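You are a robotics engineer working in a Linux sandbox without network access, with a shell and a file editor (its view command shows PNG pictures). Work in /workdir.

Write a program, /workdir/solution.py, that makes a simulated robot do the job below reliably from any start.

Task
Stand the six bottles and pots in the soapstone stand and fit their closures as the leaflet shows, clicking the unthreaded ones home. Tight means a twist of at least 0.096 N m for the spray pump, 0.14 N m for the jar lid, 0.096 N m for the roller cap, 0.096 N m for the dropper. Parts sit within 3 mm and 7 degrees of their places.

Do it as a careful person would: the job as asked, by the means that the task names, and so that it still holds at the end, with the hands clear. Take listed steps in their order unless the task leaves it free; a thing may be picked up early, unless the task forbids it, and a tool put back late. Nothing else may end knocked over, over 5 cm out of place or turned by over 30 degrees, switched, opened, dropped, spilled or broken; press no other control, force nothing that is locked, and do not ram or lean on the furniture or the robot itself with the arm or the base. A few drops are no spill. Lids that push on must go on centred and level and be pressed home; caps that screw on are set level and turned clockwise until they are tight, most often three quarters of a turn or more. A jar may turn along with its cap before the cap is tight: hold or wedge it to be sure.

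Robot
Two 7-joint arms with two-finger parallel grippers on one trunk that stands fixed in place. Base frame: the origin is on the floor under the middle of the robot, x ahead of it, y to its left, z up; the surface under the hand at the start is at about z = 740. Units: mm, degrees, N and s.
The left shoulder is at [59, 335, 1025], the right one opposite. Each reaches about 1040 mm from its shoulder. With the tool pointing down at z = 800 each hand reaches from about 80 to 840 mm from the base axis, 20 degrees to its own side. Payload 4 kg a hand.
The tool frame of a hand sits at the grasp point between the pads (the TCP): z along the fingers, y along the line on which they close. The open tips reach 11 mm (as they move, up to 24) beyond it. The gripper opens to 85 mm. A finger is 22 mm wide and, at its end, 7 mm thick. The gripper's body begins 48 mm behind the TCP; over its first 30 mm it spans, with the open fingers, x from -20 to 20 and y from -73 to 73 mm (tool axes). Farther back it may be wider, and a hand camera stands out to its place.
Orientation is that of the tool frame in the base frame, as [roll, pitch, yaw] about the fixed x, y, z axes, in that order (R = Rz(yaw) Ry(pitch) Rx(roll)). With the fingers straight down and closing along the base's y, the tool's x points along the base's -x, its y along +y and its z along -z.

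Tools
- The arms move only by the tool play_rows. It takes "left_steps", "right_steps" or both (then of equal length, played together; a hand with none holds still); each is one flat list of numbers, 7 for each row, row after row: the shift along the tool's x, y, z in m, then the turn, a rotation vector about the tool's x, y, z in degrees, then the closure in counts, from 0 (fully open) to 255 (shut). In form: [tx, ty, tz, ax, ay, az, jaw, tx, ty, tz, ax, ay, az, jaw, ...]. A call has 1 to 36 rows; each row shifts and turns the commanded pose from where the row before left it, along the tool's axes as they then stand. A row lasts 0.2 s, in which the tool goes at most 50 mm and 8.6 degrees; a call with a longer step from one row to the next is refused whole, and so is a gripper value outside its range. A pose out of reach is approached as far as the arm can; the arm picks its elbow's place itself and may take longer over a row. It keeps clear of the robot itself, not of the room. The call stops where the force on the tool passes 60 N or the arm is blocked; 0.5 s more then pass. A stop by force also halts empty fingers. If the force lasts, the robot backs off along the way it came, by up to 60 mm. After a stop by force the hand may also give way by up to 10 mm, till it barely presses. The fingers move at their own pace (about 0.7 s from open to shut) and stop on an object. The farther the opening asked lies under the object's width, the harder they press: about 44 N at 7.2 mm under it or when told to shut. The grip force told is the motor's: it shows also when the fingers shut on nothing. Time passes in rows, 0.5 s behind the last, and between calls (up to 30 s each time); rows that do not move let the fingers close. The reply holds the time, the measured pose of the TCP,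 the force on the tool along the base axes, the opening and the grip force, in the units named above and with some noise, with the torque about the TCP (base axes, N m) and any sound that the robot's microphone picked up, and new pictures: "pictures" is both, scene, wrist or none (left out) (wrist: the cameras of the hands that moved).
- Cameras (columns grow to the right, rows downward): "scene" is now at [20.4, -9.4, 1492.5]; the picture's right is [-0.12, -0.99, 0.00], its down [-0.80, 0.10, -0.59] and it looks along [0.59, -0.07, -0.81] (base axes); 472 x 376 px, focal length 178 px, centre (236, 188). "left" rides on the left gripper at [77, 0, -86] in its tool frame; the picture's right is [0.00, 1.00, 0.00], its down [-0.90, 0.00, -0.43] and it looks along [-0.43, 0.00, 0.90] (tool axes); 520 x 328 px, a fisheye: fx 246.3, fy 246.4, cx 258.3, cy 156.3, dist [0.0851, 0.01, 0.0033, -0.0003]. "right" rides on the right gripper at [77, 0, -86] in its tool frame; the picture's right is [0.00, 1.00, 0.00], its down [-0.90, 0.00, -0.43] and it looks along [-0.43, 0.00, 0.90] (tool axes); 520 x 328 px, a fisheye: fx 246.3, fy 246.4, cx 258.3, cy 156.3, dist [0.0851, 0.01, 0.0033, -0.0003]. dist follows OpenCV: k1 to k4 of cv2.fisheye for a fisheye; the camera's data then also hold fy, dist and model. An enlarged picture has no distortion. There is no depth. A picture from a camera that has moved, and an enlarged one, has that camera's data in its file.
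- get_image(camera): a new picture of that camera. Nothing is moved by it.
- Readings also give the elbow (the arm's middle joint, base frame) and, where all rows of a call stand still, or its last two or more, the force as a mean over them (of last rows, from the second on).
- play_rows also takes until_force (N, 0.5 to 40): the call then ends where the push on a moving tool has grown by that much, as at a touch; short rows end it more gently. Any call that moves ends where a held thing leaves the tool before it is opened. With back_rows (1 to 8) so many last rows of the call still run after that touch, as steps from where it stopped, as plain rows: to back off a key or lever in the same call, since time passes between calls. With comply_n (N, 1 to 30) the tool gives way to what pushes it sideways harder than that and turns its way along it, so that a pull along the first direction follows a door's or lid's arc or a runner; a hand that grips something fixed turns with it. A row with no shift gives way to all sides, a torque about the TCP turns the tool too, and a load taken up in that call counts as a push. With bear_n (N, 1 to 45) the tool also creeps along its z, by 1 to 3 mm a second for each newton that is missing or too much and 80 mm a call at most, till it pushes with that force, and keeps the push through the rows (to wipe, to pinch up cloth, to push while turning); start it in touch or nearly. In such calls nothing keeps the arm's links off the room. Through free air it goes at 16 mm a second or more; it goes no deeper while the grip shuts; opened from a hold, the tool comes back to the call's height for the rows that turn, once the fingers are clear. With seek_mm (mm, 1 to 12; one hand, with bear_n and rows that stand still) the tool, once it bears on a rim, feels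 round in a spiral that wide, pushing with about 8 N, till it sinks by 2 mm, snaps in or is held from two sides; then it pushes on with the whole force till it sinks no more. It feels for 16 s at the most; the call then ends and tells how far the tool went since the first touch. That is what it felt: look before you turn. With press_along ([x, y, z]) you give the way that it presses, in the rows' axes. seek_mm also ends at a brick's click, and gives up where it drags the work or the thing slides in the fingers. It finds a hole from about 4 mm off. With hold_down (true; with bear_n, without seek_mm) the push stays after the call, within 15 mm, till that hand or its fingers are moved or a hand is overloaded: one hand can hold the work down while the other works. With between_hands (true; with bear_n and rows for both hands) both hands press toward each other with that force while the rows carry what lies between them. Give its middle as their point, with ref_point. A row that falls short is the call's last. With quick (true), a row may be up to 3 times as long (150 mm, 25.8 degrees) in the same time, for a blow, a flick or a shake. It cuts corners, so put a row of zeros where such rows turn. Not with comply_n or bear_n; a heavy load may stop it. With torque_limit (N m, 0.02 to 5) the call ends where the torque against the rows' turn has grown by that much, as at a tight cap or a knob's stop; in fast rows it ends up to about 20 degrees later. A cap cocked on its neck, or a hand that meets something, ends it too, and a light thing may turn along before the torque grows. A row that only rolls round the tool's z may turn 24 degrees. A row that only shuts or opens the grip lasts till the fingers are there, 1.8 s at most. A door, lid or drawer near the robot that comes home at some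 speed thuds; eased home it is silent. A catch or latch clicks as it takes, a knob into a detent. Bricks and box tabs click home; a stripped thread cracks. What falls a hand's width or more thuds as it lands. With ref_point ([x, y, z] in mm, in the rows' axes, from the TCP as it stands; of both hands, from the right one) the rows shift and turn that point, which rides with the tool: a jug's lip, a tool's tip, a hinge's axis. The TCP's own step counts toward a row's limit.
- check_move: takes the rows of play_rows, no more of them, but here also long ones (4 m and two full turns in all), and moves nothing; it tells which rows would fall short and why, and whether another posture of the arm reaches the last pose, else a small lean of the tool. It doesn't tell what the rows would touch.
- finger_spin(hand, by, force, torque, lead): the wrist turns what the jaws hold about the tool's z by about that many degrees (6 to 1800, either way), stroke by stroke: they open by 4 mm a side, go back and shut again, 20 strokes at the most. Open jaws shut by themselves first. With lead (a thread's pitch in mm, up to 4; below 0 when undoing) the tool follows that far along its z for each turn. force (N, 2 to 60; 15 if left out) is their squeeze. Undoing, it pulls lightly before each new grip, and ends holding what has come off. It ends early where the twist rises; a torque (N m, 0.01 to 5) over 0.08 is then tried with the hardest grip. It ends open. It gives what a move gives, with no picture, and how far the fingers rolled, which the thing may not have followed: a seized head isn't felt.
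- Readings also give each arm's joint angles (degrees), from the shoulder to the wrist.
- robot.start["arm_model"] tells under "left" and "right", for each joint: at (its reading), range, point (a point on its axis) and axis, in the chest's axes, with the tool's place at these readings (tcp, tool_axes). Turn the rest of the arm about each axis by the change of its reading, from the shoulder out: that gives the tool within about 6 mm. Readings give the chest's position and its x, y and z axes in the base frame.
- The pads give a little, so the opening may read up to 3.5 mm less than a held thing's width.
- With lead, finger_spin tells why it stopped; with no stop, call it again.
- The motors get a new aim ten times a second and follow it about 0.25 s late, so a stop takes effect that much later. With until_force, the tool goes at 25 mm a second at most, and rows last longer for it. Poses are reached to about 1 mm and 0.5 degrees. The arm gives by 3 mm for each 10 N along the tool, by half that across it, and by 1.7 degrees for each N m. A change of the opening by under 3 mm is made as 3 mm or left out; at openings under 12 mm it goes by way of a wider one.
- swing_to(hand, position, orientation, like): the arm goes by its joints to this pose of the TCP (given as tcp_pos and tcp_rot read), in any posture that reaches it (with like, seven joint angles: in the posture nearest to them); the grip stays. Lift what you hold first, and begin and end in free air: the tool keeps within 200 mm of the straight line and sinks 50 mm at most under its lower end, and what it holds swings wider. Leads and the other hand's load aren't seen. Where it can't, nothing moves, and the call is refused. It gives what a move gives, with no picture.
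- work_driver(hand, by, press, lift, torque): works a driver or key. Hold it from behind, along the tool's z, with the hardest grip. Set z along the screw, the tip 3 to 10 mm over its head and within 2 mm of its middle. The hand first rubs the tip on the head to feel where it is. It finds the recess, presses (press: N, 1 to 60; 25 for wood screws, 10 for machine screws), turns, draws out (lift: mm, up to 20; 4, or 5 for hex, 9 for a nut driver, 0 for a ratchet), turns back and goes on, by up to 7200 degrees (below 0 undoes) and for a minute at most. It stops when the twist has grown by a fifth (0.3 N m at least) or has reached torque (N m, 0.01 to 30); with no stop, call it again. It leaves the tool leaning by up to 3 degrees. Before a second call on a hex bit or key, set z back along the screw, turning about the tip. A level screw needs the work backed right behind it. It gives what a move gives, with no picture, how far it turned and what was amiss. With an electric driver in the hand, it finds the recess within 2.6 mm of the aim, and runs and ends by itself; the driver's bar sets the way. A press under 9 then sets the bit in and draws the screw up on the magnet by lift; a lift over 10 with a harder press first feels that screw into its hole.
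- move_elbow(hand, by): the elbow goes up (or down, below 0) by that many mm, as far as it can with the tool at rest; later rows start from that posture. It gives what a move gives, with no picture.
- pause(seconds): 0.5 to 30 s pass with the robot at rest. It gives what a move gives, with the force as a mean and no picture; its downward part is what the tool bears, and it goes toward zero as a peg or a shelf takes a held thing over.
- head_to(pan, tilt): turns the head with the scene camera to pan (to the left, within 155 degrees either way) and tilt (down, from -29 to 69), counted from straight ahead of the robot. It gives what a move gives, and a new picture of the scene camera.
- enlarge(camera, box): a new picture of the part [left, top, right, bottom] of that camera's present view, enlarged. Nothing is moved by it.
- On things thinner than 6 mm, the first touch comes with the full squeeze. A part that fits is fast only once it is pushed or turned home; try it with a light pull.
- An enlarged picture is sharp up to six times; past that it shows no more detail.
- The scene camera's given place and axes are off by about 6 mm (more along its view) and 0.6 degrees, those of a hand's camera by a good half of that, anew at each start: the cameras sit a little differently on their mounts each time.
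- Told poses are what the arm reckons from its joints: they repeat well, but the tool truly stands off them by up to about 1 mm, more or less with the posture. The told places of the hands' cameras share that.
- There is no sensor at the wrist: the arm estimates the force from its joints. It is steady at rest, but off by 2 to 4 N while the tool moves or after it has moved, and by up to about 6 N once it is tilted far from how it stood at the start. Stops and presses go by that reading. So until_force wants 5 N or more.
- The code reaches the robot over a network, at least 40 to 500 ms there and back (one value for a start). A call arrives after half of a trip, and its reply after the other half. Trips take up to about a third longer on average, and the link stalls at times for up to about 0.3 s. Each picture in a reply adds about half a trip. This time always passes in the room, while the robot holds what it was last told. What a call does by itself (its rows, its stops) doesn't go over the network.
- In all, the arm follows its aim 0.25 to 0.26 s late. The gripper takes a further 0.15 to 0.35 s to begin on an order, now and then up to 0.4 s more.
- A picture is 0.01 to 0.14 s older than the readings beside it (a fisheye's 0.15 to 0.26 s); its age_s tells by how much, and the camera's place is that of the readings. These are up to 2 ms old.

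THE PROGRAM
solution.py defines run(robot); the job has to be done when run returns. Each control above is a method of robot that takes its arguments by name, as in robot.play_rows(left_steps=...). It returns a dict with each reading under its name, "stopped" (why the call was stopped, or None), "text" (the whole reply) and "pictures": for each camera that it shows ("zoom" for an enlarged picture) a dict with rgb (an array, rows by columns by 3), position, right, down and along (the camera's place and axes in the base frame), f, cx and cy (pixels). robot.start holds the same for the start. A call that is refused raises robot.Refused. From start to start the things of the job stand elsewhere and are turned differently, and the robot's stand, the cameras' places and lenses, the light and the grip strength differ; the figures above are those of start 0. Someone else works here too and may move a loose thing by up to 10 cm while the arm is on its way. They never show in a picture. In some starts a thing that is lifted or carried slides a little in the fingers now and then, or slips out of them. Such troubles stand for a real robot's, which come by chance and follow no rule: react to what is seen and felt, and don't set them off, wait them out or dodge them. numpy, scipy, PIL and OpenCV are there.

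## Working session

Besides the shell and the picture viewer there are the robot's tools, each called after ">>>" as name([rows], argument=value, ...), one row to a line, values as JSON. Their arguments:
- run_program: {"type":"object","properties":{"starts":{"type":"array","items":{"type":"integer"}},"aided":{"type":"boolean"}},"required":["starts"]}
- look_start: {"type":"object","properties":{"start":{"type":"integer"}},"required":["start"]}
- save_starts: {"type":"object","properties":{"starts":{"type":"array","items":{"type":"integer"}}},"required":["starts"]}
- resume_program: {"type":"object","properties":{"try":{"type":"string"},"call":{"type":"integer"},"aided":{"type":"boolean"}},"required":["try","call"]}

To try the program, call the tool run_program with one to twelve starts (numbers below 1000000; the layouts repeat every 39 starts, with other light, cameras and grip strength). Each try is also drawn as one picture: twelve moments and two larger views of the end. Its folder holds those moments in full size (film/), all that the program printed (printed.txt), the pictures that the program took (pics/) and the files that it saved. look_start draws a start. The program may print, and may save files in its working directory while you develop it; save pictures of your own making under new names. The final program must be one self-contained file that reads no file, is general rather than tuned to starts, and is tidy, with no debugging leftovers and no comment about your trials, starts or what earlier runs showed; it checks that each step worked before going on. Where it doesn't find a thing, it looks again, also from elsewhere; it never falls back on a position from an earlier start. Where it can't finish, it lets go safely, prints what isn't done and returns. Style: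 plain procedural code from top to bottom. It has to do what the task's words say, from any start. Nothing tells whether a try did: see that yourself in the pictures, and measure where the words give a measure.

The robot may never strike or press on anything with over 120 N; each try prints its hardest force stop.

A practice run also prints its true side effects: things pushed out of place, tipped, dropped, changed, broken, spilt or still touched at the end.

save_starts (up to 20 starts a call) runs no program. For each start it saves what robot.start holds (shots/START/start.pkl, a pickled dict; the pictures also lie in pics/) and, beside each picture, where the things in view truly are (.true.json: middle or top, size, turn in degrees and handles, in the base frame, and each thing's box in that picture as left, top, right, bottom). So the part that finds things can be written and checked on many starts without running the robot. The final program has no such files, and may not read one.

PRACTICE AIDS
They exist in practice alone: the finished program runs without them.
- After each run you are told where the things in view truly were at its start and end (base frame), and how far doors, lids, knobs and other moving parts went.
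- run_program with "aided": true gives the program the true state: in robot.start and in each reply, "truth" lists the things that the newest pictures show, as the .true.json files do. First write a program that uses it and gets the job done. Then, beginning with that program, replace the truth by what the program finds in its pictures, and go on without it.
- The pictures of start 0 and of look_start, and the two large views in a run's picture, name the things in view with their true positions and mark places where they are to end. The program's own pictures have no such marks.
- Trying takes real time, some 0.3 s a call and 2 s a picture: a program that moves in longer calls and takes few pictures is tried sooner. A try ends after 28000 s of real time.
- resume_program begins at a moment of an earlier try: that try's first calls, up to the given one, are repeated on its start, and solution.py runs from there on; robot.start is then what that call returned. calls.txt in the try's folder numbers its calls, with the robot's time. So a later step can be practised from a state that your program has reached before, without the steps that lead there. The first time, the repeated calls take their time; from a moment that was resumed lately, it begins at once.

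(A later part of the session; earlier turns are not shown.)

```bash
cd /workdir && cat src/e_room.py src/f_edges.py src/g_look.py
```

```text
def table_picture(views, height, step):
    """The plane at a height as the views show it, and the place (x, y) of each of its cells."""
    places = np.stack(np.meshgrid(np.arange(100, 1250, step), np.arange(-1100, 1100, step), indexing="ij"), axis=-1)
    picture = np.zeros(places.shape[:2] + (3,), np.uint8)
    for view in views:
        pixels = project(view, np.dstack([places, np.full(places.shape[:2], height)]))
        picture[inside(view, pixels)] = sample(view["rgb"], pixels[inside(view, pixels)])
    return picture, places


def blobs(mask, least):
    count, labels, stats, _ = cv2.connectedComponentsWithStats(mask.astype(np.uint8))
    order = sorted(range(1, count), key=lambda k: -stats[k, cv2.CC_STAT_AREA])
    return [labels == k for k in order if stats[k, cv2.CC_STAT_AREA] >= least]


def block(low, high):
    middle, half = np.add(low, high) / 2, np.subtract(high, low) / 2
    return prism(frame(np.eye(3), middle), half[0], half[1], -half[2], half[2])


def find_room(views):
    """Find the table's top between the walls, the leaflet and the boards."""
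    step, top = 4, ROOM["top"]
    picture, places = table_picture(views, top, step)
    shade = tint(cv2.GaussianBlur(picture, (0, 0), 0.8))
    x, y = places[..., 0], places[..., 1]
    wood_tint = np.median(shade[(np.abs(x - 350) < 70) & (np.abs(y) < 250)], axis=0)
    wood = np.linalg.norm((shade - wood_tint) / [0.17, 0.32], axis=2) < 1
    wood = blobs(ndimage.binary_opening(wood, np.ones((2, 2))), 0)[0]
    front, back = x[wood.sum(axis=1) > 25, 0][[0, -1]]
    right, left = y[0, wood.sum(axis=0) > 25][[0, -1]]
    ROOM.update(low=np.array([front, right]), high=np.array([back, left]))
    fixtures = ROOM["fixtures"]
    fixtures["table"] = block([front, right - 500, top - 100], [back + 500, left + 500, top])
    fixtures["back wall"] = block([back - 10, -2000, 0], [back + 500, 2000, 2500])
    fixtures["left wall"] = block([-500, left - 10, 0], [2000, left + 500, 2500])
    depth = np.where(wood, x, 0).max(axis=0)
    cut = (depth < back - 110) & (y[0] > right + 40) & (y[0] < left - 40)
    if cut.sum() > 25:
        foot = np.percentile(depth[cut], 55)
        span = y[0, blobs((cut & (depth < foot + 40))[None], 0)[0][0]]
        lean = frame(turn([0, LEAFLET["lean"], 0]) , [foot - 3, span.mean(), top])
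        fixtures["leaflet"] = prism(lean @ frame(np.eye(3), [60, 0, 0]), 60, np.ptp(span) / 2 + 8, -30, LEAFLET["high"])
    bare = (~wood & (shade[..., 0] < wood_tint[0] - 0.1) & (x < back - 60)).astype(np.float32)
    size = 2 * np.array(BOARD["half"]) // step
    within, around = (ndimage.uniform_filter(bare, size + extra) for extra in (-2, 6))
    fit = (2.2 * within - 1.2 * around) * ((places > ROOM["low"] + 130) & (places < ROOM["high"] - 130)).all(axis=2)
    for number in range(2):
        middle = places[np.unravel_index(fit.argmax(), fit.shape)]
        fit[(np.abs(places - middle) < 2 * np.array(BOARD["half"]) + 60).all(axis=2)] = 0
        ROOM["boards"][number] = frame(np.eye(3), [*middle, top + BOARD["high"]])
        fixtures[number] = prism(ROOM["boards"][number], *BOARD["half"], -BOARD["high"], 0)


def spot_stand(views):
    """The stand's rough pose, by the pattern of its dark pockets."""
    step, height = 3, ROOM["top"] + STAND["high"]
    picture, places = table_picture(views, height, step)
    grey = picture[..., 1:].mean(axis=2).astype(np.float32)
    grid = np.stack(np.meshgrid(*[np.arange(-48, 49) * step] * 2, indexing="ij"), axis=-1)
    on_table = ((places > ROOM["low"] + 60) & (places < ROOM["high"] - 60)).all(axis=2)[48:-48, 48:-48]
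    best = (-1, None)
    for yaw in range(0, 360, 6):
        local = grid @ turn([0, 0, yaw])[:2, :2]
        pattern = np.ones(grid.shape[:2], np.float32)
        for name, place in POCKETS.items():
            pattern[np.abs(local - place).max(axis=2) < PARTS[name]["radius"]] = 0
        mask = (np.abs(local) < STAND["half"]).all(axis=2).astype(np.float32)
        scores = np.nan_to_num(cv2.matchTemplate(grey, pattern, cv2.TM_CCOEFF_NORMED, mask=mask), posinf=0) * on_table
        row, column = np.unravel_index(scores.argmax(), scores.shape)
        if scores.max() > best[0]:
            best = (scores.max(), frame(turn([0, 0, yaw]), [*places[row + 48, column + 48], height]))
    return best


def square_edges(middle, half_x, half_y, count, sign):
    spread = np.linspace(-0.85, 0.85, count)[:, None]
    sides = np.array([[1, 0, 0], [0, 1, 0], [-1, 0, 0], [0, -1, 0]])
    points = [(side + spread * np.cross(UP, side)) * [half_x, half_y, 0] + [*middle, 0] for side in sides]
    return np.concatenate(points), np.repeat(sides * sign, count, axis=0)


def flat_outline(name):
    """The top edges of the stand with its empty pockets, or of a board."""
    if name == "board":
        squares = [square_edges((0, 0), *np.subtract(BOARD["half"], BOARD["rim"]), 30, 1)]
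    else:
        squares = [square_edges((0, 0), *STAND["half"], 20, 1)]
        squares += [square_edges(place, *[PARTS[part]["radius"] + 0.5] * 2, 8, -1)
                    for part, place in POCKETS.items() if part not in DONE]
    points, outward = (np.concatenate(column) for column in zip(*squares))
    return {"points": points, "outward": outward, "tangents": np.cross(UP, outward),
            "weights": np.full(len(points), 3.0), "outer": np.ones(len(points), bool)}


def outline(name, eye):
    """The edges of a thing that show from a place in its own frame."""
    if name not in PARTS:
        return flat_outline(name)
    shape = PARTS[name]
    points, normals, folds = shape["points"], shape["normals"], shape["folds"]
    sight = unit(eye - points)
    below, above = (normals[:-1] * sight).sum(axis=2), (normals[1:] * sight).sum(axis=2)
    rim = ((below > 0) != (above > 0)) & (folds > 0)
    flat = np.maximum(np.abs(normals[:-1, :, 2]), np.abs(normals[1:, :, 2])) > 0.99
    crease = (below > 0) & (above > 0) & (np.abs(folds) > np.where(flat, 30, 60))
    around = np.broadcast_to(np.cross(UP, shape["outward"]), points.shape)
    keep = rim | crease
    groups = [(points[keep], (normals[:-1] + normals[1:])[keep], around[keep],
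               (shape["lengths"] * np.where(rim, 1, 0.4))[keep], rim[keep])]
    band, column = np.nonzero((above[:-1] > 0) != (np.roll(above[:-1], -1, axis=1) > 0))
    beside = (column + 1) % points.shape[1]
    share = (above[band, column] / (above[band, column] - above[band, beside]))[:, None]
    low, high, out = (rows[at, column] + share * (rows[at, beside] - rows[at, column])
                      for rows, at in ((points, band), (points, band + 1), (normals, band + 1)))
    length = np.linalg.norm(high - low, axis=1)
    counts = np.ceil(length / 2).astype(int)
    line = np.repeat(np.arange(len(band)), counts)
    along = (np.arange(len(line)) - (np.cumsum(counts) - counts)[line] + 0.5) / counts[line]
    groups.append((low[line] + along[:, None] * (high - low)[line], out[line], unit(high - low)[line],
                   length[line] / counts[line], np.ones(len(line), bool)))
    level, radius = shape.get("mouth", (0, 0))
    if radius and (eye[2] - level) * (1 if level else -1) > 0.25 * np.linalg.norm(eye):
        circle = np.exp(1j * np.linspace(0, 2 * np.pi, 32, endpoint=False))
        out = np.c_[circle.real, circle.imag, np.zeros(32)]
        groups.append((out * radius + UP * level, -out, np.cross(UP, out), np.full(32, radius / 8), np.zeros(32, bool)))
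    points, outward, tangents, weights, outer = (np.concatenate(column) for column in zip(*groups))
    sight = eye - points
    across = np.cross(tangents, unit(sight))
    weights = weights * np.linalg.norm(across, axis=1)
    across = unit(across) * np.sign((across * outward).sum(axis=1) + 1e-9)[:, None]
    backed = outer & blocked(points + 0.6 * across, -sight, shape["core"])
    keep = ~blocked(points, sight, shape["core"])
    return {"points": points[keep], "outward": across[keep], "tangents": tangents[keep],
            "weights": (weights * np.where(backed, 0.4, 1))[keep], "outer": (outer & ~backed)[keep]}


def screens(view, name):
    """What may hide a thing in a view: the fingers and the other things."""
    rows = [row for thing, pose in POSES.items() if thing not in (name, "stand") for row in part_prisms(thing, pose)]
    if view["hand"]:
        rows += [prism(view["tool"] @ box[0], box[1] + 1, box[2] + 1, box[3] - 1, box[4] + 1)
                 for box in gripper_boxes(view["opening"])[:12]]
        if view.get("held") and view["held"][0] != name:
            rows += part_prisms(view["held"][0], view["tool"] @ view["held"][1])
    return np.array(rows).reshape(-1, 16)


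def edge_search(view, pixels, normals, reach, polarity):
    """How far along each normal the most likely edge lies, and how strong it is."""
    steps = np.arange(-np.ceil(reach) - 1.5, np.ceil(reach) + 1.6, 0.5)
    sideways = np.array([-2, 0, 2])[:, None, None, None] * (normals[:, None, ::-1] * [1, -1])
    profile = sample(colours(view), pixels[:, None] + steps[:, None] * normals[:, None] + sideways).mean(axis=0) / 16
    slope = profile[:, :-4] - profile[:, 4:]
    strength = np.linalg.norm(slope, axis=2) if polarity is None else np.maximum(slope @ polarity, 0)
    before, middle, after = strength[:, :-2], strength[:, 1:-1], strength[:, 2:]
    places = steps[3:-3]
    merit = ((middle >= before) & (middle > after)) * middle / (middle + 25) * np.exp(-(places / reach) ** 2)
    at = np.arange(len(pixels)), merit.argmax(axis=1)
    bend = np.minimum(before[at] - 2 * middle[at] + after[at], -1e-6)
    return places[at[1]] + np.clip(0.25 * (before[at] - after[at]) / bend, -0.5, 0.5), middle[at] * (merit[at] > 0)


def match_edges(name, pose, view, reach):
    """Pair the visible edges of a thing with edges in a view, searching reach mm to either side."""
    eye = view["pose"][:3, 3]
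    edges = outline(name, placed(inverse(pose), eye))
    points = placed(pose, edges["points"])
    pixels = project(view, points)
    scale = view["f"] / max(np.linalg.norm(points.mean(axis=0) - eye), 1)
    keep = inside(view, pixels, 3)
    if name in PARTS:
        keep &= prism_distance(points, np.array(part_prisms("stand", POSES["stand"])))[0] > -1
    keep[keep] = ~blocked(points[keep], eye - points[keep], screens(view, name))
    seen = edges["weights"][keep].sum() / edges["weights"].sum()
    edges = {key: column[keep] for key, column in edges.items()}
    points, pixels = points[keep], pixels[keep]
    normals = unit(project(view, points + edges["tangents"] @ pose[:3, :3].T) - pixels)[:, ::-1] * [1, -1]
    outward = project(view, points + edges["outward"] @ pose[:3, :3].T) - pixels
    normals *= np.sign((normals * outward).sum(axis=1) + 1e-9)[:, None]
    polarity = {"stand": np.array([1, 0, -0.7]), "board": np.array([0, 0, -1.5])}.get(name)
    offsets, strength = edge_search(view, pixels, normals, max(reach * scale, 2), polarity)
    return dict(edges, world=points, pixels=pixels, normals=normals, offsets=offsets, strength=strength,
                scale=scale, seen=seen)


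def fit(name, pose, views, reaches, loose, axes=np.eye(3)):
    """Refine a pose on the edges in some views; loose is how far (mm, degrees) it may be off along and about axes."""
    prior = pose
    middle = PARTS[name]["middle"] if name in PARTS else np.zeros(3)
    stiffness = np.kron(np.eye(2), axes) / np.square(loose) @ np.kron(np.eye(2), axes).T
    for reach in reaches:
        centre = placed(pose, middle)
        rows, errors, weights, noise = [np.zeros((0, 6))], [[]], [[]], [[]]
        for view in views:
            match = match_edges(name, pose, view, reach)
            local = placed(inverse(view["pose"]), match["world"])
            lean = (match["normals"] * local[:, :2]).sum(axis=1) / local[:, 2]
            push = np.c_[match["normals"], -lean] @ view["pose"][:3, :3].T
            rows.append(np.c_[push, np.radians(np.cross(match["world"] - centre, push))])
            errors.append(match["offsets"] * local[:, 2] / view["f"])
            blur = np.hypot(0.2, 0.5 / match["scale"])
            weights.append(match["weights"] * np.clip((match["strength"] - 3) / 12, 0, 1) / blur ** 2 / 12)
            noise.append(np.full(len(local), blur))
        rows, errors, weights, noise = (np.concatenate(column) for column in (rows, errors, weights, noise))
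        strayed = np.r_[centre - placed(prior, middle), pose[:3, :3] @ turn_between(prior, pose)]
        step = np.zeros(6)
        for share in (0.6, 0.4, 0.25, 0.15):
            trust = weights / (1 + ((errors - rows @ step) / np.maximum(noise, share * reach)) ** 2) ** 2
            step = np.linalg.solve(rows.T * trust @ rows + stiffness, rows.T * trust @ errors - stiffness @ strayed)
        rotation = turn(step[3:]) @ pose[:3, :3]
        pose = frame(rotation, centre + step[:3] - rotation @ middle)
    return pose


def support(name, pose, views):
    """The share of a thing's visible edges that the views bear out, and how much of it they show."""
    found = total = seen = 0.0
    for view in views:
        match = match_edges(name, pose, view, 1.2)
        near = np.exp(-(match["offsets"] / np.hypot(0.9, 0.6 * match["scale"])) ** 2)
        found += (match["weights"] * near * np.clip((match["strength"] - 4) / 8, 0, 1)).sum()
        total += match["weights"].sum()
        seen += match["seen"]
    return found / max(total, 1), seen


def corners(pose, half):
    return placed(pose, [[x * half[0], y * half[1], 0] for x in (-1, 1) for y in (-1, 1)])


def stand_views(hand):
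    """Views of the stand from sides and distances as unlike as the hand can reach."""
    centre = POSES["stand"][:3, 3]
    poses = np.array([viewpoint(hand, centre + turn(UP * yaw) @ [0, aside, 0], distance, yaw, lean)
                      for yaw in range(0, 360, 30) for lean in (-10, 20, 50)
                      for distance, aside in ((260, 0), (340, 80), (340, -80))])
    prisms = obstacles(hand)
    joints, cost = best_postures(hand, poses, angles(hand), prisms)
    usable = np.nonzero((cost < 3) & (nearest(poses, carried(hand), prisms, 60).min(axis=1) > 50))[0]
    traits = np.c_[poses[:, :3, 0], 1.5 * poses[:, :3, 2], (poses[:, :3, 3] - centre) / 200]
    chosen = list(usable[np.argsort(cost[usable])[:1]])
    while 0 < len(chosen) < min(7, len(usable)):
        novelty = np.linalg.norm(traits[usable, None] - traits[chosen], axis=2).min(axis=1)
        chosen.append(usable[np.argmax(novelty / (3 + cost[usable]))])
    views = []
    for k in sorted(chosen, key=lambda k: joints[k, 6] + joints[k, 4]):
        try:
            travel(hand, poses[k], joints[k])
        except Setback:
            continue
        settle()
        views.append(photograph(hand, corners(POSES["stand"], np.add(STAND["half"], 12))))
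    return views


def calibrate(hand, views):
    """Measure how the hand's camera sits on its mount, and how it shows the stand's colour."""
    sightings, shades = [], []
    for view in views:
        if match_edges("stand", POSES["stand"], view, 2)["seen"] < 0.7:
            continue
        tries = [POSES["stand"] @ frame(turn(UP * spin), [0, 0, 0]) for spin in ((0,) if sightings else (0, 180))]
        tries = [fit("stand", pose, [view], (14, 10, 6, 3), (15, 15, 4, 0.5, 0.5, 8)) for pose in tries]
        pose = max(tries, key=lambda guess: support("stand", guess, [view])[0])
        pose = fit("stand", pose, [view], (3, 2, 1.5, 1), (10, 10, 10, 2, 2, 2))
        if support("stand", pose, [view])[0] > 0.6:
            POSES["stand"] = level(pose)
            sightings.append((view["told"], inverse(view["pose"]) @ pose))
            pixels = project(view, placed(pose, [[x, y, 0] for x in (-42, -38, 38, 42) for y in range(-50, 60, 5)]))
            shades.append(sample(view["rgb"], pixels[inside(view, pixels)]))
    if len(sightings) < 4:
        raise Setback(f"the {hand} camera does not see the stand well")

    def errors_of(values):
        fix, stand = frame(turn(values[3:6]), values[:3]), POSES["stand"] @ frame(turn(UP * values[9]), values[6:9])
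        errors = [values[:6] / [2.5, 2.5, 5, 0.35, 0.35, 0.35]]
        for told, seen in sightings:
            pose = told @ fix @ seen
            errors += [(pose[:3, 3] - stand[:3, 3]) / 0.4, turn_between(stand, pose) / [0.15, 0.15, 0.07]]
        return np.concatenate(errors)

    values = optimize.least_squares(errors_of, np.zeros(10), loss="soft_l1", f_scale=1.5).x
    CAMERAS[hand].update(fix=frame(turn(values[3:6]), values[:3]), white=np.median(tint(np.concatenate(shades)), axis=0))
    POSES["stand"] = POSES["stand"] @ frame(turn(UP * values[9]), values[6:9])
    for view in views:
        view["pose"] = view["told"] @ CAMERAS[hand]["fix"]


def level(pose):
    return frame(turn(UP * np.degrees(np.arctan2(pose[1, 0], pose[0, 0]))), pose[:3, 3])


def survey(hand, yaw=0):
    """Overlapping views from above of the hand's half of the table."""
    engage(hand)
    middle = np.mean([pose[:3, 3] for pose in ROOM["boards"].values()], axis=0)
    side = 1 if hand == "left" else -1
    views = []
    for column, y in enumerate(middle[1] + side * np.array([40, 235, 430])):
        for x in (middle[0] + np.array([-290, -150, -10, 110]))[::-1 if column % 2 else 1]:
            target = np.array([x, min(y, ROOM["high"][1] - 150), ROOM["top"]])
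            try:
                travel(hand, viewpoint(hand, target, 350, yaw, np.interp(x, [330, 450], [8, 25])))
            except Setback:
                continue
            settle()
            views += [snap(hand, [left, 20, left + 170, 190]) for left in (93, 253)]
    return views


def look_round():
    """The head camera's views of the table."""
    whole = make_view(call("get_image", camera="scene")["pictures"]["scene"])
    views = [whole]
    for y in (300, -100, -500):
        pixels = project(whole, ball(np.array([600, y, ROOM["top"]]), 330)[[0, 1, 3, 4]])
        box = np.clip([pixels.min(axis=0), pixels.max(axis=0)], 0, whole["rgb"].shape[1::-1])
        views.append(make_view(call("enlarge", camera="scene", box=box.astype(int).ravel().tolist())["pictures"]["zoom"]))
    return views


def begin(robot):
    LINK["robot"] = robot
    NOW.update(robot.start)
    learn_arms(robot.start)
    learn_cameras(robot.start)
    for shape in PARTS.values():
        prepare_shape(shape)
    ROOM.update(top=TABLE, boards={}, fixtures={"trunk": block([-200, -200, 0], [90, 200, 1600]),
                                                "table": block([150, -2000, 0], [2000, 2000, TABLE + 150])})
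    JAWS.update(left=85, right=85)
    for hand in HANDS[::-1]:
        rest(hand)
    views = look_round()
    find_room(views)
    POSES["stand"] = spot_stand(views)[1]
```

```bash
cd /workdir && cat src/h_track.py src/i_plan.py
```

```text
def close_views(hand, centre, radius, count, skip=(), distance=215):
    """Enlarged views of a place from several sides."""
    engage(hand)
    mount = CAMERAS[hand]["mount"][:3, 3]
    rays = [turn(UP * side) @ turn([0, slant, 0]) @ UP for side in range(0, 360, 30) for slant in (18, 32, 44)]
    hidden = np.array([blocked(ball(centre, radius / 2)[:5], np.tile(distance * ray, (5, 1)), obstacles(skip=skip)).mean()
                       for ray in rays])
    grips = [hand_down(yaw, lean) for yaw in range(0, 360, 30) for lean in (0, 20, 40)]
    poses = np.array([frame(grip, centre + distance * ray - grip @ mount) for ray in rays for grip in grips])
    rays, hidden = np.repeat(rays, len(grips), axis=0), np.repeat(hidden, len(grips))
    pixels = lens_pixels(hand, (ball(centre, radius) - poses[:, None, :3, 3]) @ poses[:, :3, :3])
    usable = np.nonzero(((pixels > [45, 6]) & (pixels < [475, 196])).all(axis=(1, 2)))[0]
    prisms = obstacles(hand)
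    usable = usable[nearest(poses[usable], carried(hand), prisms).min(axis=1) > 22]
    poses, rays, hidden = poses[usable], rays[usable], hidden[usable]
    joints, cost = best_postures(hand, poses, angles(hand), prisms)
    cost += 5 * hidden + np.abs(rays[:, 2] - 0.82) * 3
    views, apart = [], np.full(len(poses), 55.0)
    for _ in range(count + 3):
        price = cost + np.abs(joints - angles(hand)).max(axis=1) / 45 - apart / 9
        if len(views) == count or not np.isfinite(price).any():
            break
        k = price.argmin()
        cost[k] = np.inf
        try:
            travel(hand, poses[k], joints[k])
        except Setback:
            cost[np.abs(joints - joints[k]).max(axis=1) < 25] += 3
            continue
        settle()
        views.append(photograph(hand, ball(centre, radius)))
        apart = np.minimum(apart, np.degrees(np.arccos(np.clip(rays @ rays[k], -1, 1))))
    if len(views) < 2:
        raise Setback(f"the {hand} hand can't look at {centre.round()}")
    return views


def nearer_hand(place):
    """The hand to use at a place: the one that is out already, if it reaches well."""
    def span(hand):
        return np.linalg.norm(place[:2] - ARMS[hand]["point"][1, :2])

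    busy = [hand for hand in HANDS if np.linalg.norm(tool(hand)[:3, 3] - REST[hand]) > 20 and span(hand) < 700]
    return min(busy or HANDS, key=span)


def bounds(name, pose):
    """Middle and radius of a ball round a thing."""
    shape = PARTS[name]
    return placed(pose, UP * shape["height"] / 2), np.hypot(shape["height"] / 2, 1.1 * shape["radius"])


def lettering(name, pose, views):
    """How much a bottle's side -y looks lettered; a side that no view shows gets a middling score."""
    half, top = PARTS[name]["radius"], PARTS[name]["rings"][2, 0]
    patch = np.stack(np.broadcast_arrays(np.linspace(-0.5, 0.5, 30) * half, -half, np.linspace(0.56, 0.86, 20)[:, None] * top), axis=-1)
    points = placed(pose, patch).reshape(-1, 3)
    total, weight = 0.02 * 0.3, 0.02
    for view in views:
        eye, pixels = view["pose"][:3, 3], project(view, points)
        shown = inside(view, pixels) & ~blocked(points, eye - points, screens(view, name))
        facing = max(0, -pose[:3, 1] @ unit(eye - points.mean(axis=0)) - 0.15) * (shown.mean() > 0.8)
        grey = np.log(sample(colours(view), pixels)[:, 0].reshape(20, 30) / np.float32(16) + 10)
        strokes = np.abs(grey - cv2.blur(grey, (7, 1))) > 0.05
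        total += facing * (strokes.mean() + 0.5 * likeness("label", hues(view, pixels)).mean())
        weight += facing
    return total / weight


def turned_to_label(name, pose, views):
    """The pose of a bottle turned so that its label is on the side -y."""
    sides = [pose @ frame(turn(UP * spin), [0, 0, 0]) for spin in range(0, 360, 90)]
    return max(sides, key=lambda side: lettering(name, side, views))


def plausible(name):
    """The merit from which a part counts as seen."""
    return 0.1 if name in MIRRORING else 0.18


def forget(name):
    LAST[name] = placed(POSES.pop(name), PARTS[name]["middle"])


def inspect(name):
    """Look closely at a loose part where it is thought to be and note its best pose there; returns the merit."""
    centre, radius = bounds(name, POSES[name])
    views = close_views(nearer_hand(centre), centre, radius + 12, 4, [name])
    found = [refined(name, POSES[name], views), search_at(name, placed(POSES[name], PARTS[name]["middle"]), views, count=8)]
    if SLEEVED.get(name) in POSES and np.linalg.norm(POSES[SLEEVED[name]][:2, 3] - centre[:2]) < 12:
        found.append(search_sleeve(name, views))
    score, pose = max(found, key=lambda pair: pair[0])
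    note("inspect", name, score, pose, [f[0] for f in found])
    POSES[name] = turned_to_label(name, pose, views) if name in LABELLED else pose
    return score


def review(views):
    """Forget the loose parts that some views don't show where they were, and look in them for all that is missing."""
    for name in [name for name in GRIPS if name in POSES and name not in DONE]:
        shown = views_of(POSES[name][:3, 3], views, 5)
        if sum(match_edges(name, POSES[name], view, 1)["seen"] for view in shown) > 2.5 and \
                refined(name, POSES[name], shown)[0] < 0.4 * plausible(name):
            note("review drops", name)
            forget(name)
    return search([name for name in PARTS if name not in POSES], views)


def confirm(name, doubts, tried):
    """Look closely at the places where a part may be, adding them to those tried; True once it is seen."""
    poses = [POSES.pop(name)] if name in POSES else []
    for pose in poses + [pose for part, pose in doubts if part == name][:3]:
        if all(np.linalg.norm(bounds(name, pose)[0] - bounds(name, earlier)[0]) > 10 for _, earlier in tried):
            POSES[name] = pose
            try:
                score = inspect(name)
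            except Setback:
                score = 0.0
            if score > 1.4 * plausible(name):
                return True
            tried.append((score, POSES.pop(name)))
    return False


def hunt(name, doubts=()):
    """Look for a part: round where it was last known, then all over the table, and again from other sides."""
    tried = []
    if confirm(name, doubts, tried):
        return
    for yaw in [None] * (name in LAST) + [35, -35, 0]:
        if yaw is None:
            place = np.array([*LAST[name][:2], ROOM["top"] + 20])
            views = close_views(nearer_hand(place), place, 118, 5, distance=345)
        else:
            views = [view for hand in HANDS for view in survey(hand, yaw)]
        doubts = review(views)
        note("hunt", name, yaw, POSES.get(name), [pose for part, pose in doubts if part == name])
        if confirm(name, doubts, tried):
            return
        score, pose = max(tried, key=lambda pair: pair[0], default=(0, None))
        if yaw is not None and score > plausible(name):
            POSES[name] = pose
            return
    raise Setback(f"the {name} is nowhere to be seen")


def locate(name):
    """Make sure of a loose part's pose."""
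    if name in POSES and inspect(name) < plausible(name):
        forget(name)
    if name not in POSES:
        hunt(name)


def look_over():
    """Calibrate both cameras and find all things on the table."""
    views = []
    for hand in HANDS:
        engage(hand)
        close, wide = stand_views(hand), survey(hand)
        calibrate(hand, close + wide)
        views += wide
    for key, pose in ROOM["boards"].items():
        ROOM["boards"][key] = fit("board", pose, views, (20, 12, 6, 3, 1.5), (30, 30, 2, 0.2, 0.2, 3))
        ROOM["fixtures"][key] = prism(ROOM["boards"][key], *BOARD["half"], -BOARD["high"], 0)
    doubts = search(list(PARTS), views)
    note("missing", [name for name in PARTS if name not in POSES])
    for name in [*SLEEVES, *GRIPS]:
        if name not in POSES:
            confirm(name, doubts, [])
    if any(name not in POSES for name in PARTS):
        doubts = review([view for hand in HANDS[::-1] for view in survey(hand, -35)])
        for name in [*SLEEVES, *GRIPS]:
            if name not in POSES:
                confirm(name, doubts, [])


def grip_table(name):
    """Tool poses in a part's frame that grip it soundly, with the part's width there and a cost for each."""
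    shape = PARTS[name]
    if "grips" not in shape:
        table = []
        for rank, (low, high) in enumerate(GRIPS[name]):
            axis = np.linspace(low, high, 40)[:, None] * UP
            size = 2 * np.interp(axis[:, 2] * 0.999 + 0.001 * high, *shape["rings"][:, :2].T).max()
            tip, hand = tip_reach(size), np.array([prism(*box) for box in gripper_boxes(size + 1)])
            for tilt in (0, 180, *[side * tilt for tilt in (10, 20, 30, 40, 50, 60, 75, 90, 110, 130, 150) for side in (1, -1)]):
                rotation = turn([0, tilt, 0]) @ np.diag([1.0, -1, -1])
                ends = np.array([[11, 0, tip], [-11, 0, tip]]) @ rotation.T
                span = (low - 7 * (tilt % 180 > 0), high - 4) if abs(tilt) <= 90 else (low + 4, high + 7)
                levels = np.linspace(*span, int(np.clip((span[1] - span[0]) / 3, 2, 9)))
                for level, beyond in itertools.product(levels, (5.5, 8, 11, 15) if tilt % 180 else (11,)):
                    side = -1 if tilt >= 0 else 1
                    foot = ends[:, 2].min() if abs(tilt) <= 90 else ends[:, 2].max()
                    pose = frame(rotation, [side * (beyond - (side * ends[:, 0]).max()), 0, level - foot])
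                    x, _, z = placed(inverse(pose), axis).T
                    margin = np.minimum(np.minimum(11 - np.abs(x), tip - z), z - tip + 36)
                    hold = np.clip(margin / 2.5, 0, 1).mean() * (high - low)
                    if hold < min(4, 0.4 * (high - low)):
                        continue
                    gaps = prism_distance(placed(inverse(pose), shape["skin"]), hand).min(axis=1)
                    if gaps[:6].min() > 0 and gaps[6:].min() > 1.5:
                        lever = np.linalg.norm(axis[margin > 0].mean(axis=0) - shape["middle"])
                        table.append((pose, size, 4 * max(0, 1 - hold / 16) + max(0, 7 - margin.max()) / 3 + lever / 40 + 1.5 * rank))
        spins = [frame(turn(UP * spin), [0, 0, 0]) for spin in (range(0, 360, 90) if shape["square"] else [0])]
        shape["grips"] = [np.array(column) for column in zip(*[(spin @ pose, size, cost)
                                                               for pose, size, cost in table for spin in spins])]
    return shape["grips"]


def spun(pose, count):
    """A pose turned about its own axis in equal steps, beginning with its y axis level."""
    first = np.degrees(np.arctan2(pose[2, 1], pose[2, 0])) if count > 4 and abs(pose[2, 2]) < 0.99 else 0
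    return np.array([pose @ frame(turn(UP * (first + 360 * k / count)), [0, 0, 0]) for k in range(count)])


def backed(pose, distance):
    return pose @ frame(np.eye(3), [0, 0, -distance])


def lean_of(poses):
    return np.degrees(np.arccos(np.clip(-poses[..., 2, 2], -1, 1)))


def room_costs(poses, sizes, skip, most_lean, play_room):
    """What it costs for the hand to stand at each pose, open by play_room, and to come and go along its fingers."""
    cost = np.where((lean_of(poses) <= most_lean) & (np.abs(poses[:, 2, 1]) < 0.62), (lean_of(poses) / 40) ** 2, np.inf)
    for snag in SNAGS:
        alike = np.abs(np.einsum("nij,ij->nj", poses[:, :3, 1:3], snag[:3, 1:3])).min(axis=1) > 0.9
        cost += 8 * (alike & (np.linalg.norm(poses[:, :3, 3] - snag[:3, 3], axis=1) < 20))
    grounds = ["table", "stand", *ROOM["boards"]]
    things = obstacles(skip=[*skip, *grounds])
    ground = obstacles(skip=[name for name in [*POSES, *ROOM["fixtures"]] if name not in grounds])
    for size in np.unique(sizes):
        for prisms, opening, back, least, ample in ((ground, size, 0, 1.2, 2.5), (ground, size + play_room, 0, 1.2, 2.5),
                                                    (things, size + play_room, 0, 1.5, 8), (things, size + play_room, 22, 2, 8),
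                                                    (things, size + play_room, BACK, 4, 12)):
            todo = np.nonzero(np.isfinite(cost) & (sizes == size))[0]
            if len(todo):
                gap = nearest(backed(poses[todo], back), hand_points(opening), prisms, ample).min(axis=1)
                cost[todo] += np.where(gap < least, np.inf, (3 if prisms is things else 0.5) * (1 - gap / ample))
    return cost


def reach_costs(hand, poses, cost, rise=0.0):
    """The costs with what the arm's posture adds to them, and the postures."""
    joints, cost, prisms = np.zeros((len(poses), 7)), cost.copy(), obstacles()
    todo = np.nonzero(np.isfinite(cost))[0]
    if len(todo):
        keys = np.c_[poses[todo, :3, :3].reshape(-1, 9) * 20, poses[todo, :3, 3] / 25].round()
        _, first, same = np.unique(keys, axis=0, return_index=True, return_inverse=True)
        samples = poses[todo[first]]
        found, price = best_postures(hand, samples, angles(hand), prisms)
        samples[:, 2, 3] += rise
        price = np.maximum(price, best_postures(hand, samples, angles(hand), prisms)[1]) if rise else price
        joints[todo], cost[todo] = found[same.ravel()], cost[todo] + price[same.ravel()]
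    return cost, joints


def way_in(hand, pose, near, stops):
    """Joint angles at the last stop from which the arm can go straight through the stops to a pose, or None."""
    joints, cost = (row[0] for row in best_postures(hand, [pose], near, obstacles()))
    for start, end in zip([pose, *stops], stops):
        path = follow(hand, joints, start, end) if np.isfinite(cost) else None
        if path is None:
            return None
        joints = path[-1]
    return joints


def plan_move(name, goals, most_lean, rise, hands=HANDS, extra=0.0):
    """The best way to take a part from where it is to one of some poses with one grip, or None."""
    grips, sizes, grip_cost = grip_table(name)
    starts = POSES[name][None] if PARTS[name]["square"] else spun(POSES[name], 24)
    ends = [poses[:, None] @ grips for poses in (starts, goals)]
    usable = (lean_of(ends[0]) <= 65).any(axis=0) & (lean_of(ends[1]) <= most_lean).any(axis=0)
    if not usable.any():
        return None
    grips, sizes, grip_cost = grips[usable], sizes[usable], grip_cost[usable]
    picks, puts = (poses[:, usable].reshape(-1, 4, 4) for poses in ends)
    for play_room in (13, 7):
        pick_room = room_costs(picks, np.tile(sizes, len(starts)), [name], 65, play_room)
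        possible = np.tile(np.isfinite(pick_room).reshape(len(starts), -1).any(axis=0), len(goals))
        put_room = np.full(len(puts), np.inf)
        put_room[possible] = room_costs(puts[possible], np.tile(sizes, len(goals))[possible], [name], most_lean, 8)
        options = []
        for hand in hands:
            pick_cost, pick_joints = reach_costs(hand, picks, pick_room)
            if not np.isfinite(pick_cost).any():
                continue
            put_cost, put_joints = reach_costs(hand, puts, put_room + (lean_of(puts) / 40) ** 2, rise)
            pick_cost, put_cost = pick_cost.reshape(len(starts), -1), put_cost.reshape(len(goals), -1) + np.reshape(extra, (-1, 1))
            total = grip_cost + pick_cost.min(axis=0) + put_cost.min(axis=0)
            for k in np.argsort(total)[:12]:
                start, goal = pick_cost[:, k].argmin(), put_cost[:, k].argmin()
                options.append((total[k], hand, k, start, goal, pick_joints[start * len(grips) + k], put_joints[goal * len(grips) + k]))
        for cost, hand, k, start, goal, pick_near, put_near in sorted(options, key=lambda option: option[0]):
            if not np.isfinite(cost):
                break
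            pick, put = starts[start] @ grips[k], goals[goal] @ grips[k]
            posture = way_in(hand, pick, pick_near, [shifted(pick, 30 * UP), pick, backed(pick, BACK)])
            if posture is not None and way_in(hand, put, put_near, [backed(put, BACK), put, shifted(put, rise * UP)]) is not None:
                return {"cost": cost, "hand": hand, "grip": grips[k], "size": sizes[k], "play": play_room,
                        "start": starts[start], "goal": goals[goal], "posture": posture, "put posture": put_near}
    return None


def free_places(name, count):
    """Flat places with much room round them, near where both hands work well."""
    grid = np.stack(np.meshgrid(*[np.arange(low + 90, high - 90, 15) for low, high in zip(ROOM["low"], ROOM["high"])]),
                    axis=-1).reshape(-1, 2)
    levels = [floors(place, PARTS[name]["extent"] + 12) for place in grid]
    points = np.array([[*place, level[0]] for place, level in zip(grid, levels) if len(level) == 1])
    gaps = prism_distance(points + 14 * UP, obstacles(skip=[name, "table", *ROOM["boards"]])).min(axis=0)
    worth = np.minimum(gaps - PARTS[name]["extent"], 70) - 0.2 * np.linalg.norm(points[:, :2] - [440, -20], axis=1)
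    places = []
    for _ in range(count):
        places.append(points[worth.argmax()])
        worth[np.linalg.norm(points - places[-1], axis=1) < 120] = -np.inf
    return places


def resting_poses(name, place, tilt):
    """The poses in which a part rests at a place with its axis at a tilt."""
    turns = [(0, tilt, spin) for spin in range(0, 360, 15)] if tilt % 180 == 0 else \
        [(heading, tilt, spin) for heading in range(0, 360, 30) for spin in range(0, 360, 90)]
    shape = PARTS[name]
    return np.array([frame(rotation, place - (rotation @ shape["middle"]) * [1, 1, 0] - UP * (shape["skin"] @ rotation[2]).min())
                     for rotation in Rotation.from_euler("ZYZ", turns, degrees=True).as_matrix()])


def plan_parking(name):
    """A move that leaves a part in the open and more upright than it is, if it can stand; None if there is none."""
    shape = PARTS[name]
    tilts = sorted(tilt for tilt in shape["rests"] if tilt < 120 and not 5 < tilt < 85 and (tilt > 5 or name not in SLEEVED))
    for tilt in tilts:
        for place in free_places(name, 3):
            goals = resting_poses(name, place, tilt)
            plan = plan_move(name, goals, 60, 25, extra=1.5 * goals[:, 0, 2])
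            if plan:
                return plan
    return None
```

```bash
cd /workdir && cat src/j_hands.py src/k_job.py
```

```text
def squeeze(hand, size):
    set_jaws(hand, size - 3.5)
    if not size - 5 < width(hand) < size + 2:
        raise Setback(f"the jaws closed to {width(hand):.0f} mm on {size:.0f} mm")


def centred(held, level):
    """A part's pose in the tool frame once the jaws have closed on it at some height along its axis."""
    point = placed(held, UP * level)
    axis = unit(held[:3, 2] * [1, 0, 1])
    across = unit(np.cross(axis, [0, 1, 0]))
    sides = [np.c_[across, np.cross(axis, across), axis] @ turn(UP * spin) for spin in range(0, 360, 90)]
    rotation = max(sides, key=lambda side: side[:, 0] @ held[:3, 0])
    return frame(rotation, point * [1, 0, 1] - rotation @ UP * level)


def pick(name, plan):
    """Take hold of a part, after a last look at it."""
    hand, grip, start = plan["hand"], plan["grip"], plan["start"]
    engage(hand)
    set_jaws(hand, plan["size"] + plan["play"])
    travel(hand, backed(start @ grip, BACK), plan["posture"])
    settle()
    centre, radius = bounds(name, start)
    view = photograph(hand, ball(centre, radius + 8))
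    pose = fit(name, start, [view], (3, 2, 1.2), (1.5, 1.5, 0.4, 0.4, 0.4, 0.8))
    note("last look", name, merit(name, pose, [view]), pose[:3, 3] - start[:3, 3], turn_between(start, pose))
    if merit(name, pose, [view]) < 0.4 * plausible(name):
        SNAGS.append(start @ grip)
        raise Setback(f"the {name} is not where it was")
    try:
        if feel(hand, pose @ grip, 9) and np.linalg.norm((tool(hand) - pose @ grip)[:3, 3]) > 3:
            raise Setback(f"the fingers met something on the way to the {name}")
        note("arrive", (inverse(pose @ grip) @ tool(hand))[:3, 3], turn_between(pose @ grip, tool(hand)))
        squeeze(hand, plan["size"])
    except Setback:
        SNAGS.append(pose @ grip)
        set_jaws(hand, plan["size"] + plan["play"])
        feel(hand, backed(pose @ grip, BACK), 20)
        raise
    note("grip", name, plan["size"], width(hand), NOW[hand + "_finger_force"], NOW[hand + "_wrist_force"])
    held = centred(inverse(tool(hand)) @ pose, placed(grip, UP * (tip_reach(plan["size"]) - 6))[2])
    if not PARTS[name]["square"]:
        held = max(spun(held, 4), key=lambda option: option[:3, 0] @ grip[0, :3])
    HELD[hand] = (name, held)
    TAKEN[hand] = tool(hand) @ held
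    del POSES[name]


def is_empty(hand):
    return width(hand) < JAWS[hand] + 1.5 and NOW[hand + "_finger_force"] < 8


def check_hold(hand, also=np.zeros((0, 3))):
    """Look at the part in the hand and note how it sits there, slid or not; returns the view."""
    name, held = HELD[hand]
    settle()
    if is_empty(hand):
        raise Setback(f"the {name} has slipped out")
    was, axes = tool(hand) @ held, tool(hand)[:3, :3]
    centre, radius = bounds(name, was)
    view = photograph(hand, np.r_[ball(centre, radius + 6), also])
    pose = fit(name, was, [view], (3, 2, 1.2), (1, 0.4, 1, 0.5, 1.5, 0.5), axes)
    best = first = (merit(name, pose, [view]), pose)
    sinking = unit(axes[:, 1] * axes[2, 1] - UP)
    pivot = frame(np.eye(3), placed(tool(hand), UP * (tip_reach(width(hand)) - 8)))
    for slide, twist in itertools.product((0, 4, 8, 12), (0, -10, 10, -20, 20)):
        guess = shifted(pivot @ frame(turn(axes[:, 1] * twist), [0, 0, 0]) @ inverse(pivot) @ was, slide * sinking)
        pose = fit(name, guess, [view], (4, 3, 2, 1.2), (2, 0.4, 2, 0.5, 5, 0.5), axes)
        best = max(best, (merit(name, pose, [view]) - 0.1, pose), key=lambda pair: pair[0])
    new = inverse(tool(hand)) @ best[1]
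    note("hold", name, first[0], best[0], placed(new, PARTS[name]["middle"]) - placed(held, PARTS[name]["middle"]),
         held[:3, :3] @ turn_between(held, new), width(hand))
    HELD[hand] = view["held"] = (name, new)
    return view


def let_go(hand):
    """Open the jaws a little and draw the hand back."""
    if is_empty(hand):
        raise Setback(f"the {HELD[hand][0]} has slipped out")
    name, held = HELD.pop(hand)
    POSES[name] = tool(hand) @ held
    set_jaws(hand, min(85, width(hand) + 9))
    glide(hand, backed(tool(hand), BACK), 15)


def lift(hand):
    """Raise the part in the hand off what it rests on, and out of whatever it is in."""
    name, held = HELD[hand]
    pose = tool(hand) @ held
    around = [part for part in [*SLEEVES, *DONE] if part in POSES and np.linalg.norm(POSES[part][:2, 3] - pose[:2, 3]) < 8]
    tops = [POSES[part][2, 3] + PARTS[part]["height"] + 12 - pose[2, 3] for part in around]
    glide(hand, shifted(tool(hand), UP * max([25, *tops])), 10)


def carry(hand, goal, rise, near):
    """Bring the part in the hand to some height over a goal, in a posture near a given one."""
    over = shifted(goal @ inverse(HELD[hand][1]), UP * rise)
    posture, cost = (row[0] for row in best_postures(hand, [over], near, obstacles(hand)))
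    travel(hand, over, posture if np.isfinite(cost) else None)


def put_down(hand, goal):
    """Set the part in the hand down on what is below it, at about a goal."""
    check_hold(hand)
    goal = goal @ inverse(HELD[hand][1])
    glide(hand, shifted(goal, UP * 10), 10)
    touched = feel(hand, shifted(goal, -UP * 12), 6, 1.5)
    note("put down", touched, tool(hand)[:3, 3] - goal[:3, 3])
    let_go(hand)


def take(name, plan, rise):
    """Pick a part up and bring it over the goal of a plan."""
    hand = plan["hand"]
    pick(name, plan)
    lift(hand)
    check_hold(hand)
    carry(hand, plan["goal"], rise, plan["put posture"])


def park(name, plan):
    take(name, plan, 25)
    put_down(plan["hand"], plan["goal"])


def recover():
    """After a setback, leave both hands empty and in free air."""
    for hand in list(HELD):
        name = HELD[hand][0]
        try:
            settle()
            if not is_empty(hand):
                lift(hand)
                carry(hand, TAKEN[hand], 25, angles(hand))
                put_down(hand, TAKEN[hand])
        except Setback:
            settle()
        if hand in HELD and not is_empty(hand):
            feel(hand, shifted(tool(hand), UP * (ROOM["top"] - tool(hand)[2, 3])), 6)
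            POSES[name] = tool(hand) @ HELD.pop(hand)[1]
            set_jaws(hand, min(85, width(hand) + 9))
        elif hand in HELD:
            POSES[name] = tool(hand) @ HELD.pop(hand)[1]
            forget(name)
    for hand in HANDS:
        if tool(hand)[2, 3] < ROOM["top"] + 150:
            feel(hand, shifted(tool(hand), UP * 60), 15)


def home(name):
    """Where a part belongs."""
    if name in POCKETS:
        return POSES["stand"] @ frame(np.eye(3), [*POCKETS[name], -STAND["depth"]])
    return POSES[SEATS[name][0]] @ frame(np.eye(3), UP * SEATS[name][1])


def base_of(name):
    return name if name in POCKETS else base_of(SEATS[name][0])


def entry(name):
    """How high over its place a part is clear of what it goes into or over."""
    if name in POCKETS:
        return STAND["depth"]
    tops = [placed(POSES[part], UP * PARTS[part]["height"])[2] for part in DONE if base_of(part) == base_of(name)]
    return max(tops) - home(name)[2, 3]


def misfit(name):
    """How far a part is beside its place and over it, and how much it leans."""
    offset = bounds(name, POSES[name])[0] - bounds(name, home(name))[0]
    return np.linalg.norm(offset[:2]), offset[2], angle_between(POSES[name][:3, 2], UP)


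def is_on_seat(name):
    """Whether a part sits squarely in its pocket or on its neck, home or not."""
    if name not in POSES:
        return False
    aside, above, tilt = misfit(name)
    return aside < 3.5 and -4 < above < (3 if name in POCKETS else 10) and tilt < 8


def plan_fitting(name, any_side):
    goals = spun(home(name), 4 if name in POCKETS else 24)
    if name in LABELLED:
        goals = goals if any_side else home(name)[None]
    return plan_move(name, goals, 95 if name in SLEEVED else 32, entry(name) + 20)


def make_room(name):
    """Put the nearest loose part that can be moved somewhere else; False if there is none."""
    skin = placed(POSES[name], PARTS[name]["skin"])
    gaps = {part: prism_distance(skin, np.array(part_prisms(part, POSES[part]))).min()
            for part in GRIPS if part in POSES and part not in DONE and part != name}
    for part in sorted(gaps, key=gaps.get):
        if gaps[part] < 60 and plan_parking(part):
            locate(part)
            plan = plan_parking(part)
            if plan:
                park(part, plan)
                locate(part)
                return True
    return False


def fetch(name):
    """Get a part into a hand and over its place, putting it down on the way to grip it anew if need be."""
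    for turn_number in range(6):
        locate(name)
        upright = angle_between(POSES[name][:3, 2], UP) < 20
        plan = plan_fitting(name, turn_number > 3) if upright or name in SLEEVED else None
        detour = None if plan else plan_parking(name)
        note("plan", name, plan and describe(plan), detour and describe(detour))
        if plan:
            take(name, plan, entry(name) + 20)
            return plan["hand"]
        if detour:
            park(name, detour)
        elif not make_room(name):
            break
    raise Setback(f"there is no way to grip the {name}")


def look_at_seat(hand, name):
    """From over its place, see how a part sits in the hand and where its place is."""
    if name in POCKETS:
        host, loose = "stand", (2, 2, 0.2, 0.02, 0.02, 0.3)
        view = check_hold(hand, corners(shifted(home(name), UP * STAND["depth"]), (60, 60)))
    else:
        host, loose = SEATS[name][0], (1, 1, 0.2, 0.2, 0.2, 0.5)
        view = check_hold(hand, ball(*bounds(host, POSES[host])))
    seen = fit(host, POSES[host], [view], (3, 2, 1.2), loose)
    note("seat", name, support(host, seen, [view]), seen[:3, 3] - POSES[host][:3, 3], turn_between(POSES[host], seen))
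    POSES[host] = seen


def aim(hand, height):
    """The tool pose that has the part in the hand some height over its place, turned as little as can be."""
    name, held = HELD[hand]
    now, goal = tool(hand) @ held, home(name)
    if PARTS[name]["square"]:
        goal = max(spun(goal, 4), key=lambda option: option[:3, 0] @ now[:3, 0])
    else:
        goal = goal @ frame(turn(UP * turn_between(goal, now)[2]), [0, 0, 0])
    return shifted(goal @ inverse(held), UP * height)


def height_left(hand):
    name, held = HELD[hand]
    return float((tool(hand) @ held)[2, 3] - home(name)[2, 3])


def log_state(tag, hand):
    off = (tool(hand) @ HELD[hand][1])[:3, 3] - home(HELD[hand][0])[:3, 3] if hand in HELD else tool(hand)[:3, 3]
    note(tag, off, np.array(NOW[hand + "_wrist_force"]), width(hand), LINK["clicks"], (NOW["stopped"] or "")[-60:][:20])


def lower(hand, name):
    """Let the part in the hand down into its pocket or onto its neck until it bears."""
    for force in (7, 11, 15):
        look_at_seat(hand, name)
        if height_left(hand) > entry(name) + 3 or force > 7:
            glide(hand, aim(hand, min(entry(name) + 5, height_left(hand))), 5)
        if height_left(hand) > 32 and not feel(hand, aim(hand, 24), force, 3):
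            look_at_seat(hand, name)
        feel(hand, aim(hand, -5), force, 1.5)
        log_state("down", hand)
        if height_left(hand) < (3 if name in POCKETS else 8.5):
            return
        glide(hand, shifted(tool(hand), UP * 7), 5)
    raise Setback(f"the {name} does not go in")


def press(hand, travel_limit):
    """Push straight down, harder step by step, until it clicks; then ease off. True if it clicked."""
    start, clicks, idle = tool(hand), LINK["clicks"], NOW[hand + "_wrist_force"][2]
    down, asked, wanted, size = -start[2, :3], np.zeros(3), 8, width(hand)
    for _ in range(24):
        sunk = start[2, 3] - tool(hand)[2, 3]
        if LINK["clicks"] > clicks or sunk > travel_limit or wanted > 52:
            break
        if hand in HELD and wanted > 14:
            JAWS[hand] = max(size - 8, 0)
        step = down * sunk + down * ARM_GIVE * wanted - asked
        if play(hand, [np.zeros(6), [*step, 0, 0, 0], np.zeros(6)])["stopped"]:
            return LINK["clicks"] > clicks
        asked += step
        note("  press", wanted, start[2, 3] - tool(hand)[2, 3], np.array(NOW[hand + "_wrist_force"]), LINK["clicks"] - clicks)
        wanted += 5.5 * (NOW[hand + "_wrist_force"][2] - idle > 0.6 * wanted - 2)
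    play(hand, [[*((inverse(start) @ tool(hand))[:3, 3] - asked), 0, 0, 0]])
    return LINK["clicks"] > clicks


def look_seated(name):
    """See how a part sits at its place; it is forgotten if it isn't there."""
    centre, radius = bounds(name, shifted(home(name), 3 * UP))
    views = close_views(nearer_hand(centre), centre, radius + 10, 3, [name, "stand"])
    poses = [fit(name, pose, views, (4, 3, 2, 1.2), (3, 3, 4, 3, 3, 3))
             for pose in (POSES[name], *(shifted(level(frame(POSES[name][:3, :3], home(name)[:3, 3])), UP * z) for z in (0, 5)))]
    score, POSES[name] = max(((merit(name, pose, views), pose) for pose in poses), key=lambda pair: pair[0])
    note("seated", name, score, misfit(name), turn_between(home(name), POSES[name])[2] if name in POCKETS else "")
    if score < 0.5 * plausible(name):
        forget(name)
        raise Setback(f"the {name} is not in its place")


def set_in(name):
    """Bring a part to its place and leave it there; True if it clicked home."""
    hand = fetch(name)
    clicks = LINK["clicks"]
    lower(hand, name)
    checkpoint("down " + name)
    if name in SEATS and not SEATS[name][2] and LINK["clicks"] == clicks:
        press(hand, max(height_left(hand), 0) + 3.5)
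        log_state("pressed", hand)
    let_go(hand)
    look_seated(name)
    return LINK["clicks"] > clicks


def plan_upright(name, height, opening, widest):
    """Hand, pose and posture for the fingers to stand on a part's axis, and how far they can turn clockwise from there."""
    point = np.array([*bounds(name, POSES[name])[0][:2], height])
    yaws, options = np.arange(360, 0, -10), []
    for hand, lean in itertools.product(HANDS, (0, 2, 4, 6, 9)):
        tilt = turn(lean * unit(np.cross(UP, ARMS[hand]["point"][1] - point)))
        poses = np.array([backed(frame(tilt @ hand_down(yaw), point), tip_reach(opening)) for yaw in yaws])
        prisms = obstacles(skip=[part for part in [*DONE, name] if base_of(part) == base_of(name)])
        gaps = np.min([nearest(backed(poses, back), hand_points(opening + 12), prisms, 14).min(axis=1)
                       for back in (-7, 20, BACK)], axis=0)
        joints, cost = best_postures(hand, poses, angles(hand), obstacles())
        for k, steps in itertools.product(np.nonzero(np.isfinite(cost))[0], range(min(2, widest // 10), widest // 10 + 1)):
            gap = np.take(gaps, range(k, k + steps + 1 + (steps > 0)), mode="wrap").min()
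            if gap > 3 and joints[k, 6] + 10 * steps < ARMS[hand]["range"][6, 1] - 35:
                options.append((cost[k] + 1.2 * lean - gap / 3 + 25 / (steps + 1), hand, poses[k], joints[k], 10 * steps))
    for _, hand, pose, near, stroke in sorted(options, key=lambda option: option[0])[:60]:
        posture = way_in(hand, pose, near, [backed(pose, BACK)])
        if posture is not None:
            note("upright", name, hand, lean_of(pose), stroke, posture.round())
            return hand, pose, posture, stroke
    raise Setback(f"no hand gets over the {name}")


def thumb(name):
    """Press a part home with the shut fingers."""
    hand, pose, posture, _ = plan_upright(name, POSES[name][2, 3] + PARTS[name]["height"], 0, 0)
    engage(hand)
    set_jaws(hand, 0)
    travel(hand, backed(pose, BACK), posture)
    if feel(hand, backed(pose, -8), 6, 2):
        clicked = press(hand, 9)
        note("thumb", name, clicked)
    glide(hand, backed(pose, BACK), 15)


def screw(name):
    """Turn a closure that sits on its neck until it is tight; if it jams while still high, undo it."""
    size, pitch = 2 * PARTS[name]["radius"], 3
    low, high = GRIPS[name][0]
    start = POSES[name][2, 3]
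    hand, pose, posture, stroke = plan_upright(name, start + max(low + 4.5, high - 16), size, 120)
    engage(hand)
    set_jaws(hand, size + 12)
    travel(hand, backed(pose, BACK), posture)
    if feel(hand, pose, 9) and np.linalg.norm((tool(hand) - pose)[:3, 3]) > 3:
        raise Setback(f"the fingers met something on the way to the {name}")
    turned = stops = 0
    while stops < 2 and turned < 1500:
        reply = call("finger_spin", hand=hand, by=stroke, lead=pitch, force=15, torque=1.8 * SEATS[name][2])
        turned += reply["fingers rolled"]
        stops = stops + 1 if reply["stopped"] else 0
        note("  spin", reply["fingers rolled"], reply["strokes"], (inverse(pose) @ tool(hand))[:3, 3], (reply["stopped"] or "")[:30])
        sunk = np.clip(turned / 360 * pitch, 0, max(start - home(name)[2, 3], 0))
        back = shifted(pose, -UP * sunk)
        play(hand, rows_between(tool(hand), back, 10, 8))
    note("screwed", name, turned, stops)
    if stops:
        squeeze(hand, size)
        play(hand, [[0, 0, 0, 0, 0, -2]] * 2)
        set_jaws(hand, size + 12)
    glide(hand, backed(tool(hand), BACK), 15)
    if not stops:
        raise Setback(f"the {name} does not get tight")


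def install(name):
    """Bring a part home from wherever it is, and see that it is."""
    clicked = False
    if not is_on_seat(name):
        clicked = set_in(name)
        if not is_on_seat(name):
            raise Setback(f"the {name} does not sit right")
    if name in SEATS and not clicked:
        (screw if SEATS[name][2] else thumb)(name)
        look_seated(name)
    if not is_on_seat(name) or misfit(name)[1] > 2.8 and not clicked:
        raise Setback(f"the {name} is not home")
    POSES[name] = level(frame(POSES[name][:3, :3], [*bounds(name, POSES[name])[0][:2], home(name)[2, 3]]))
    DONE.append(name)
```

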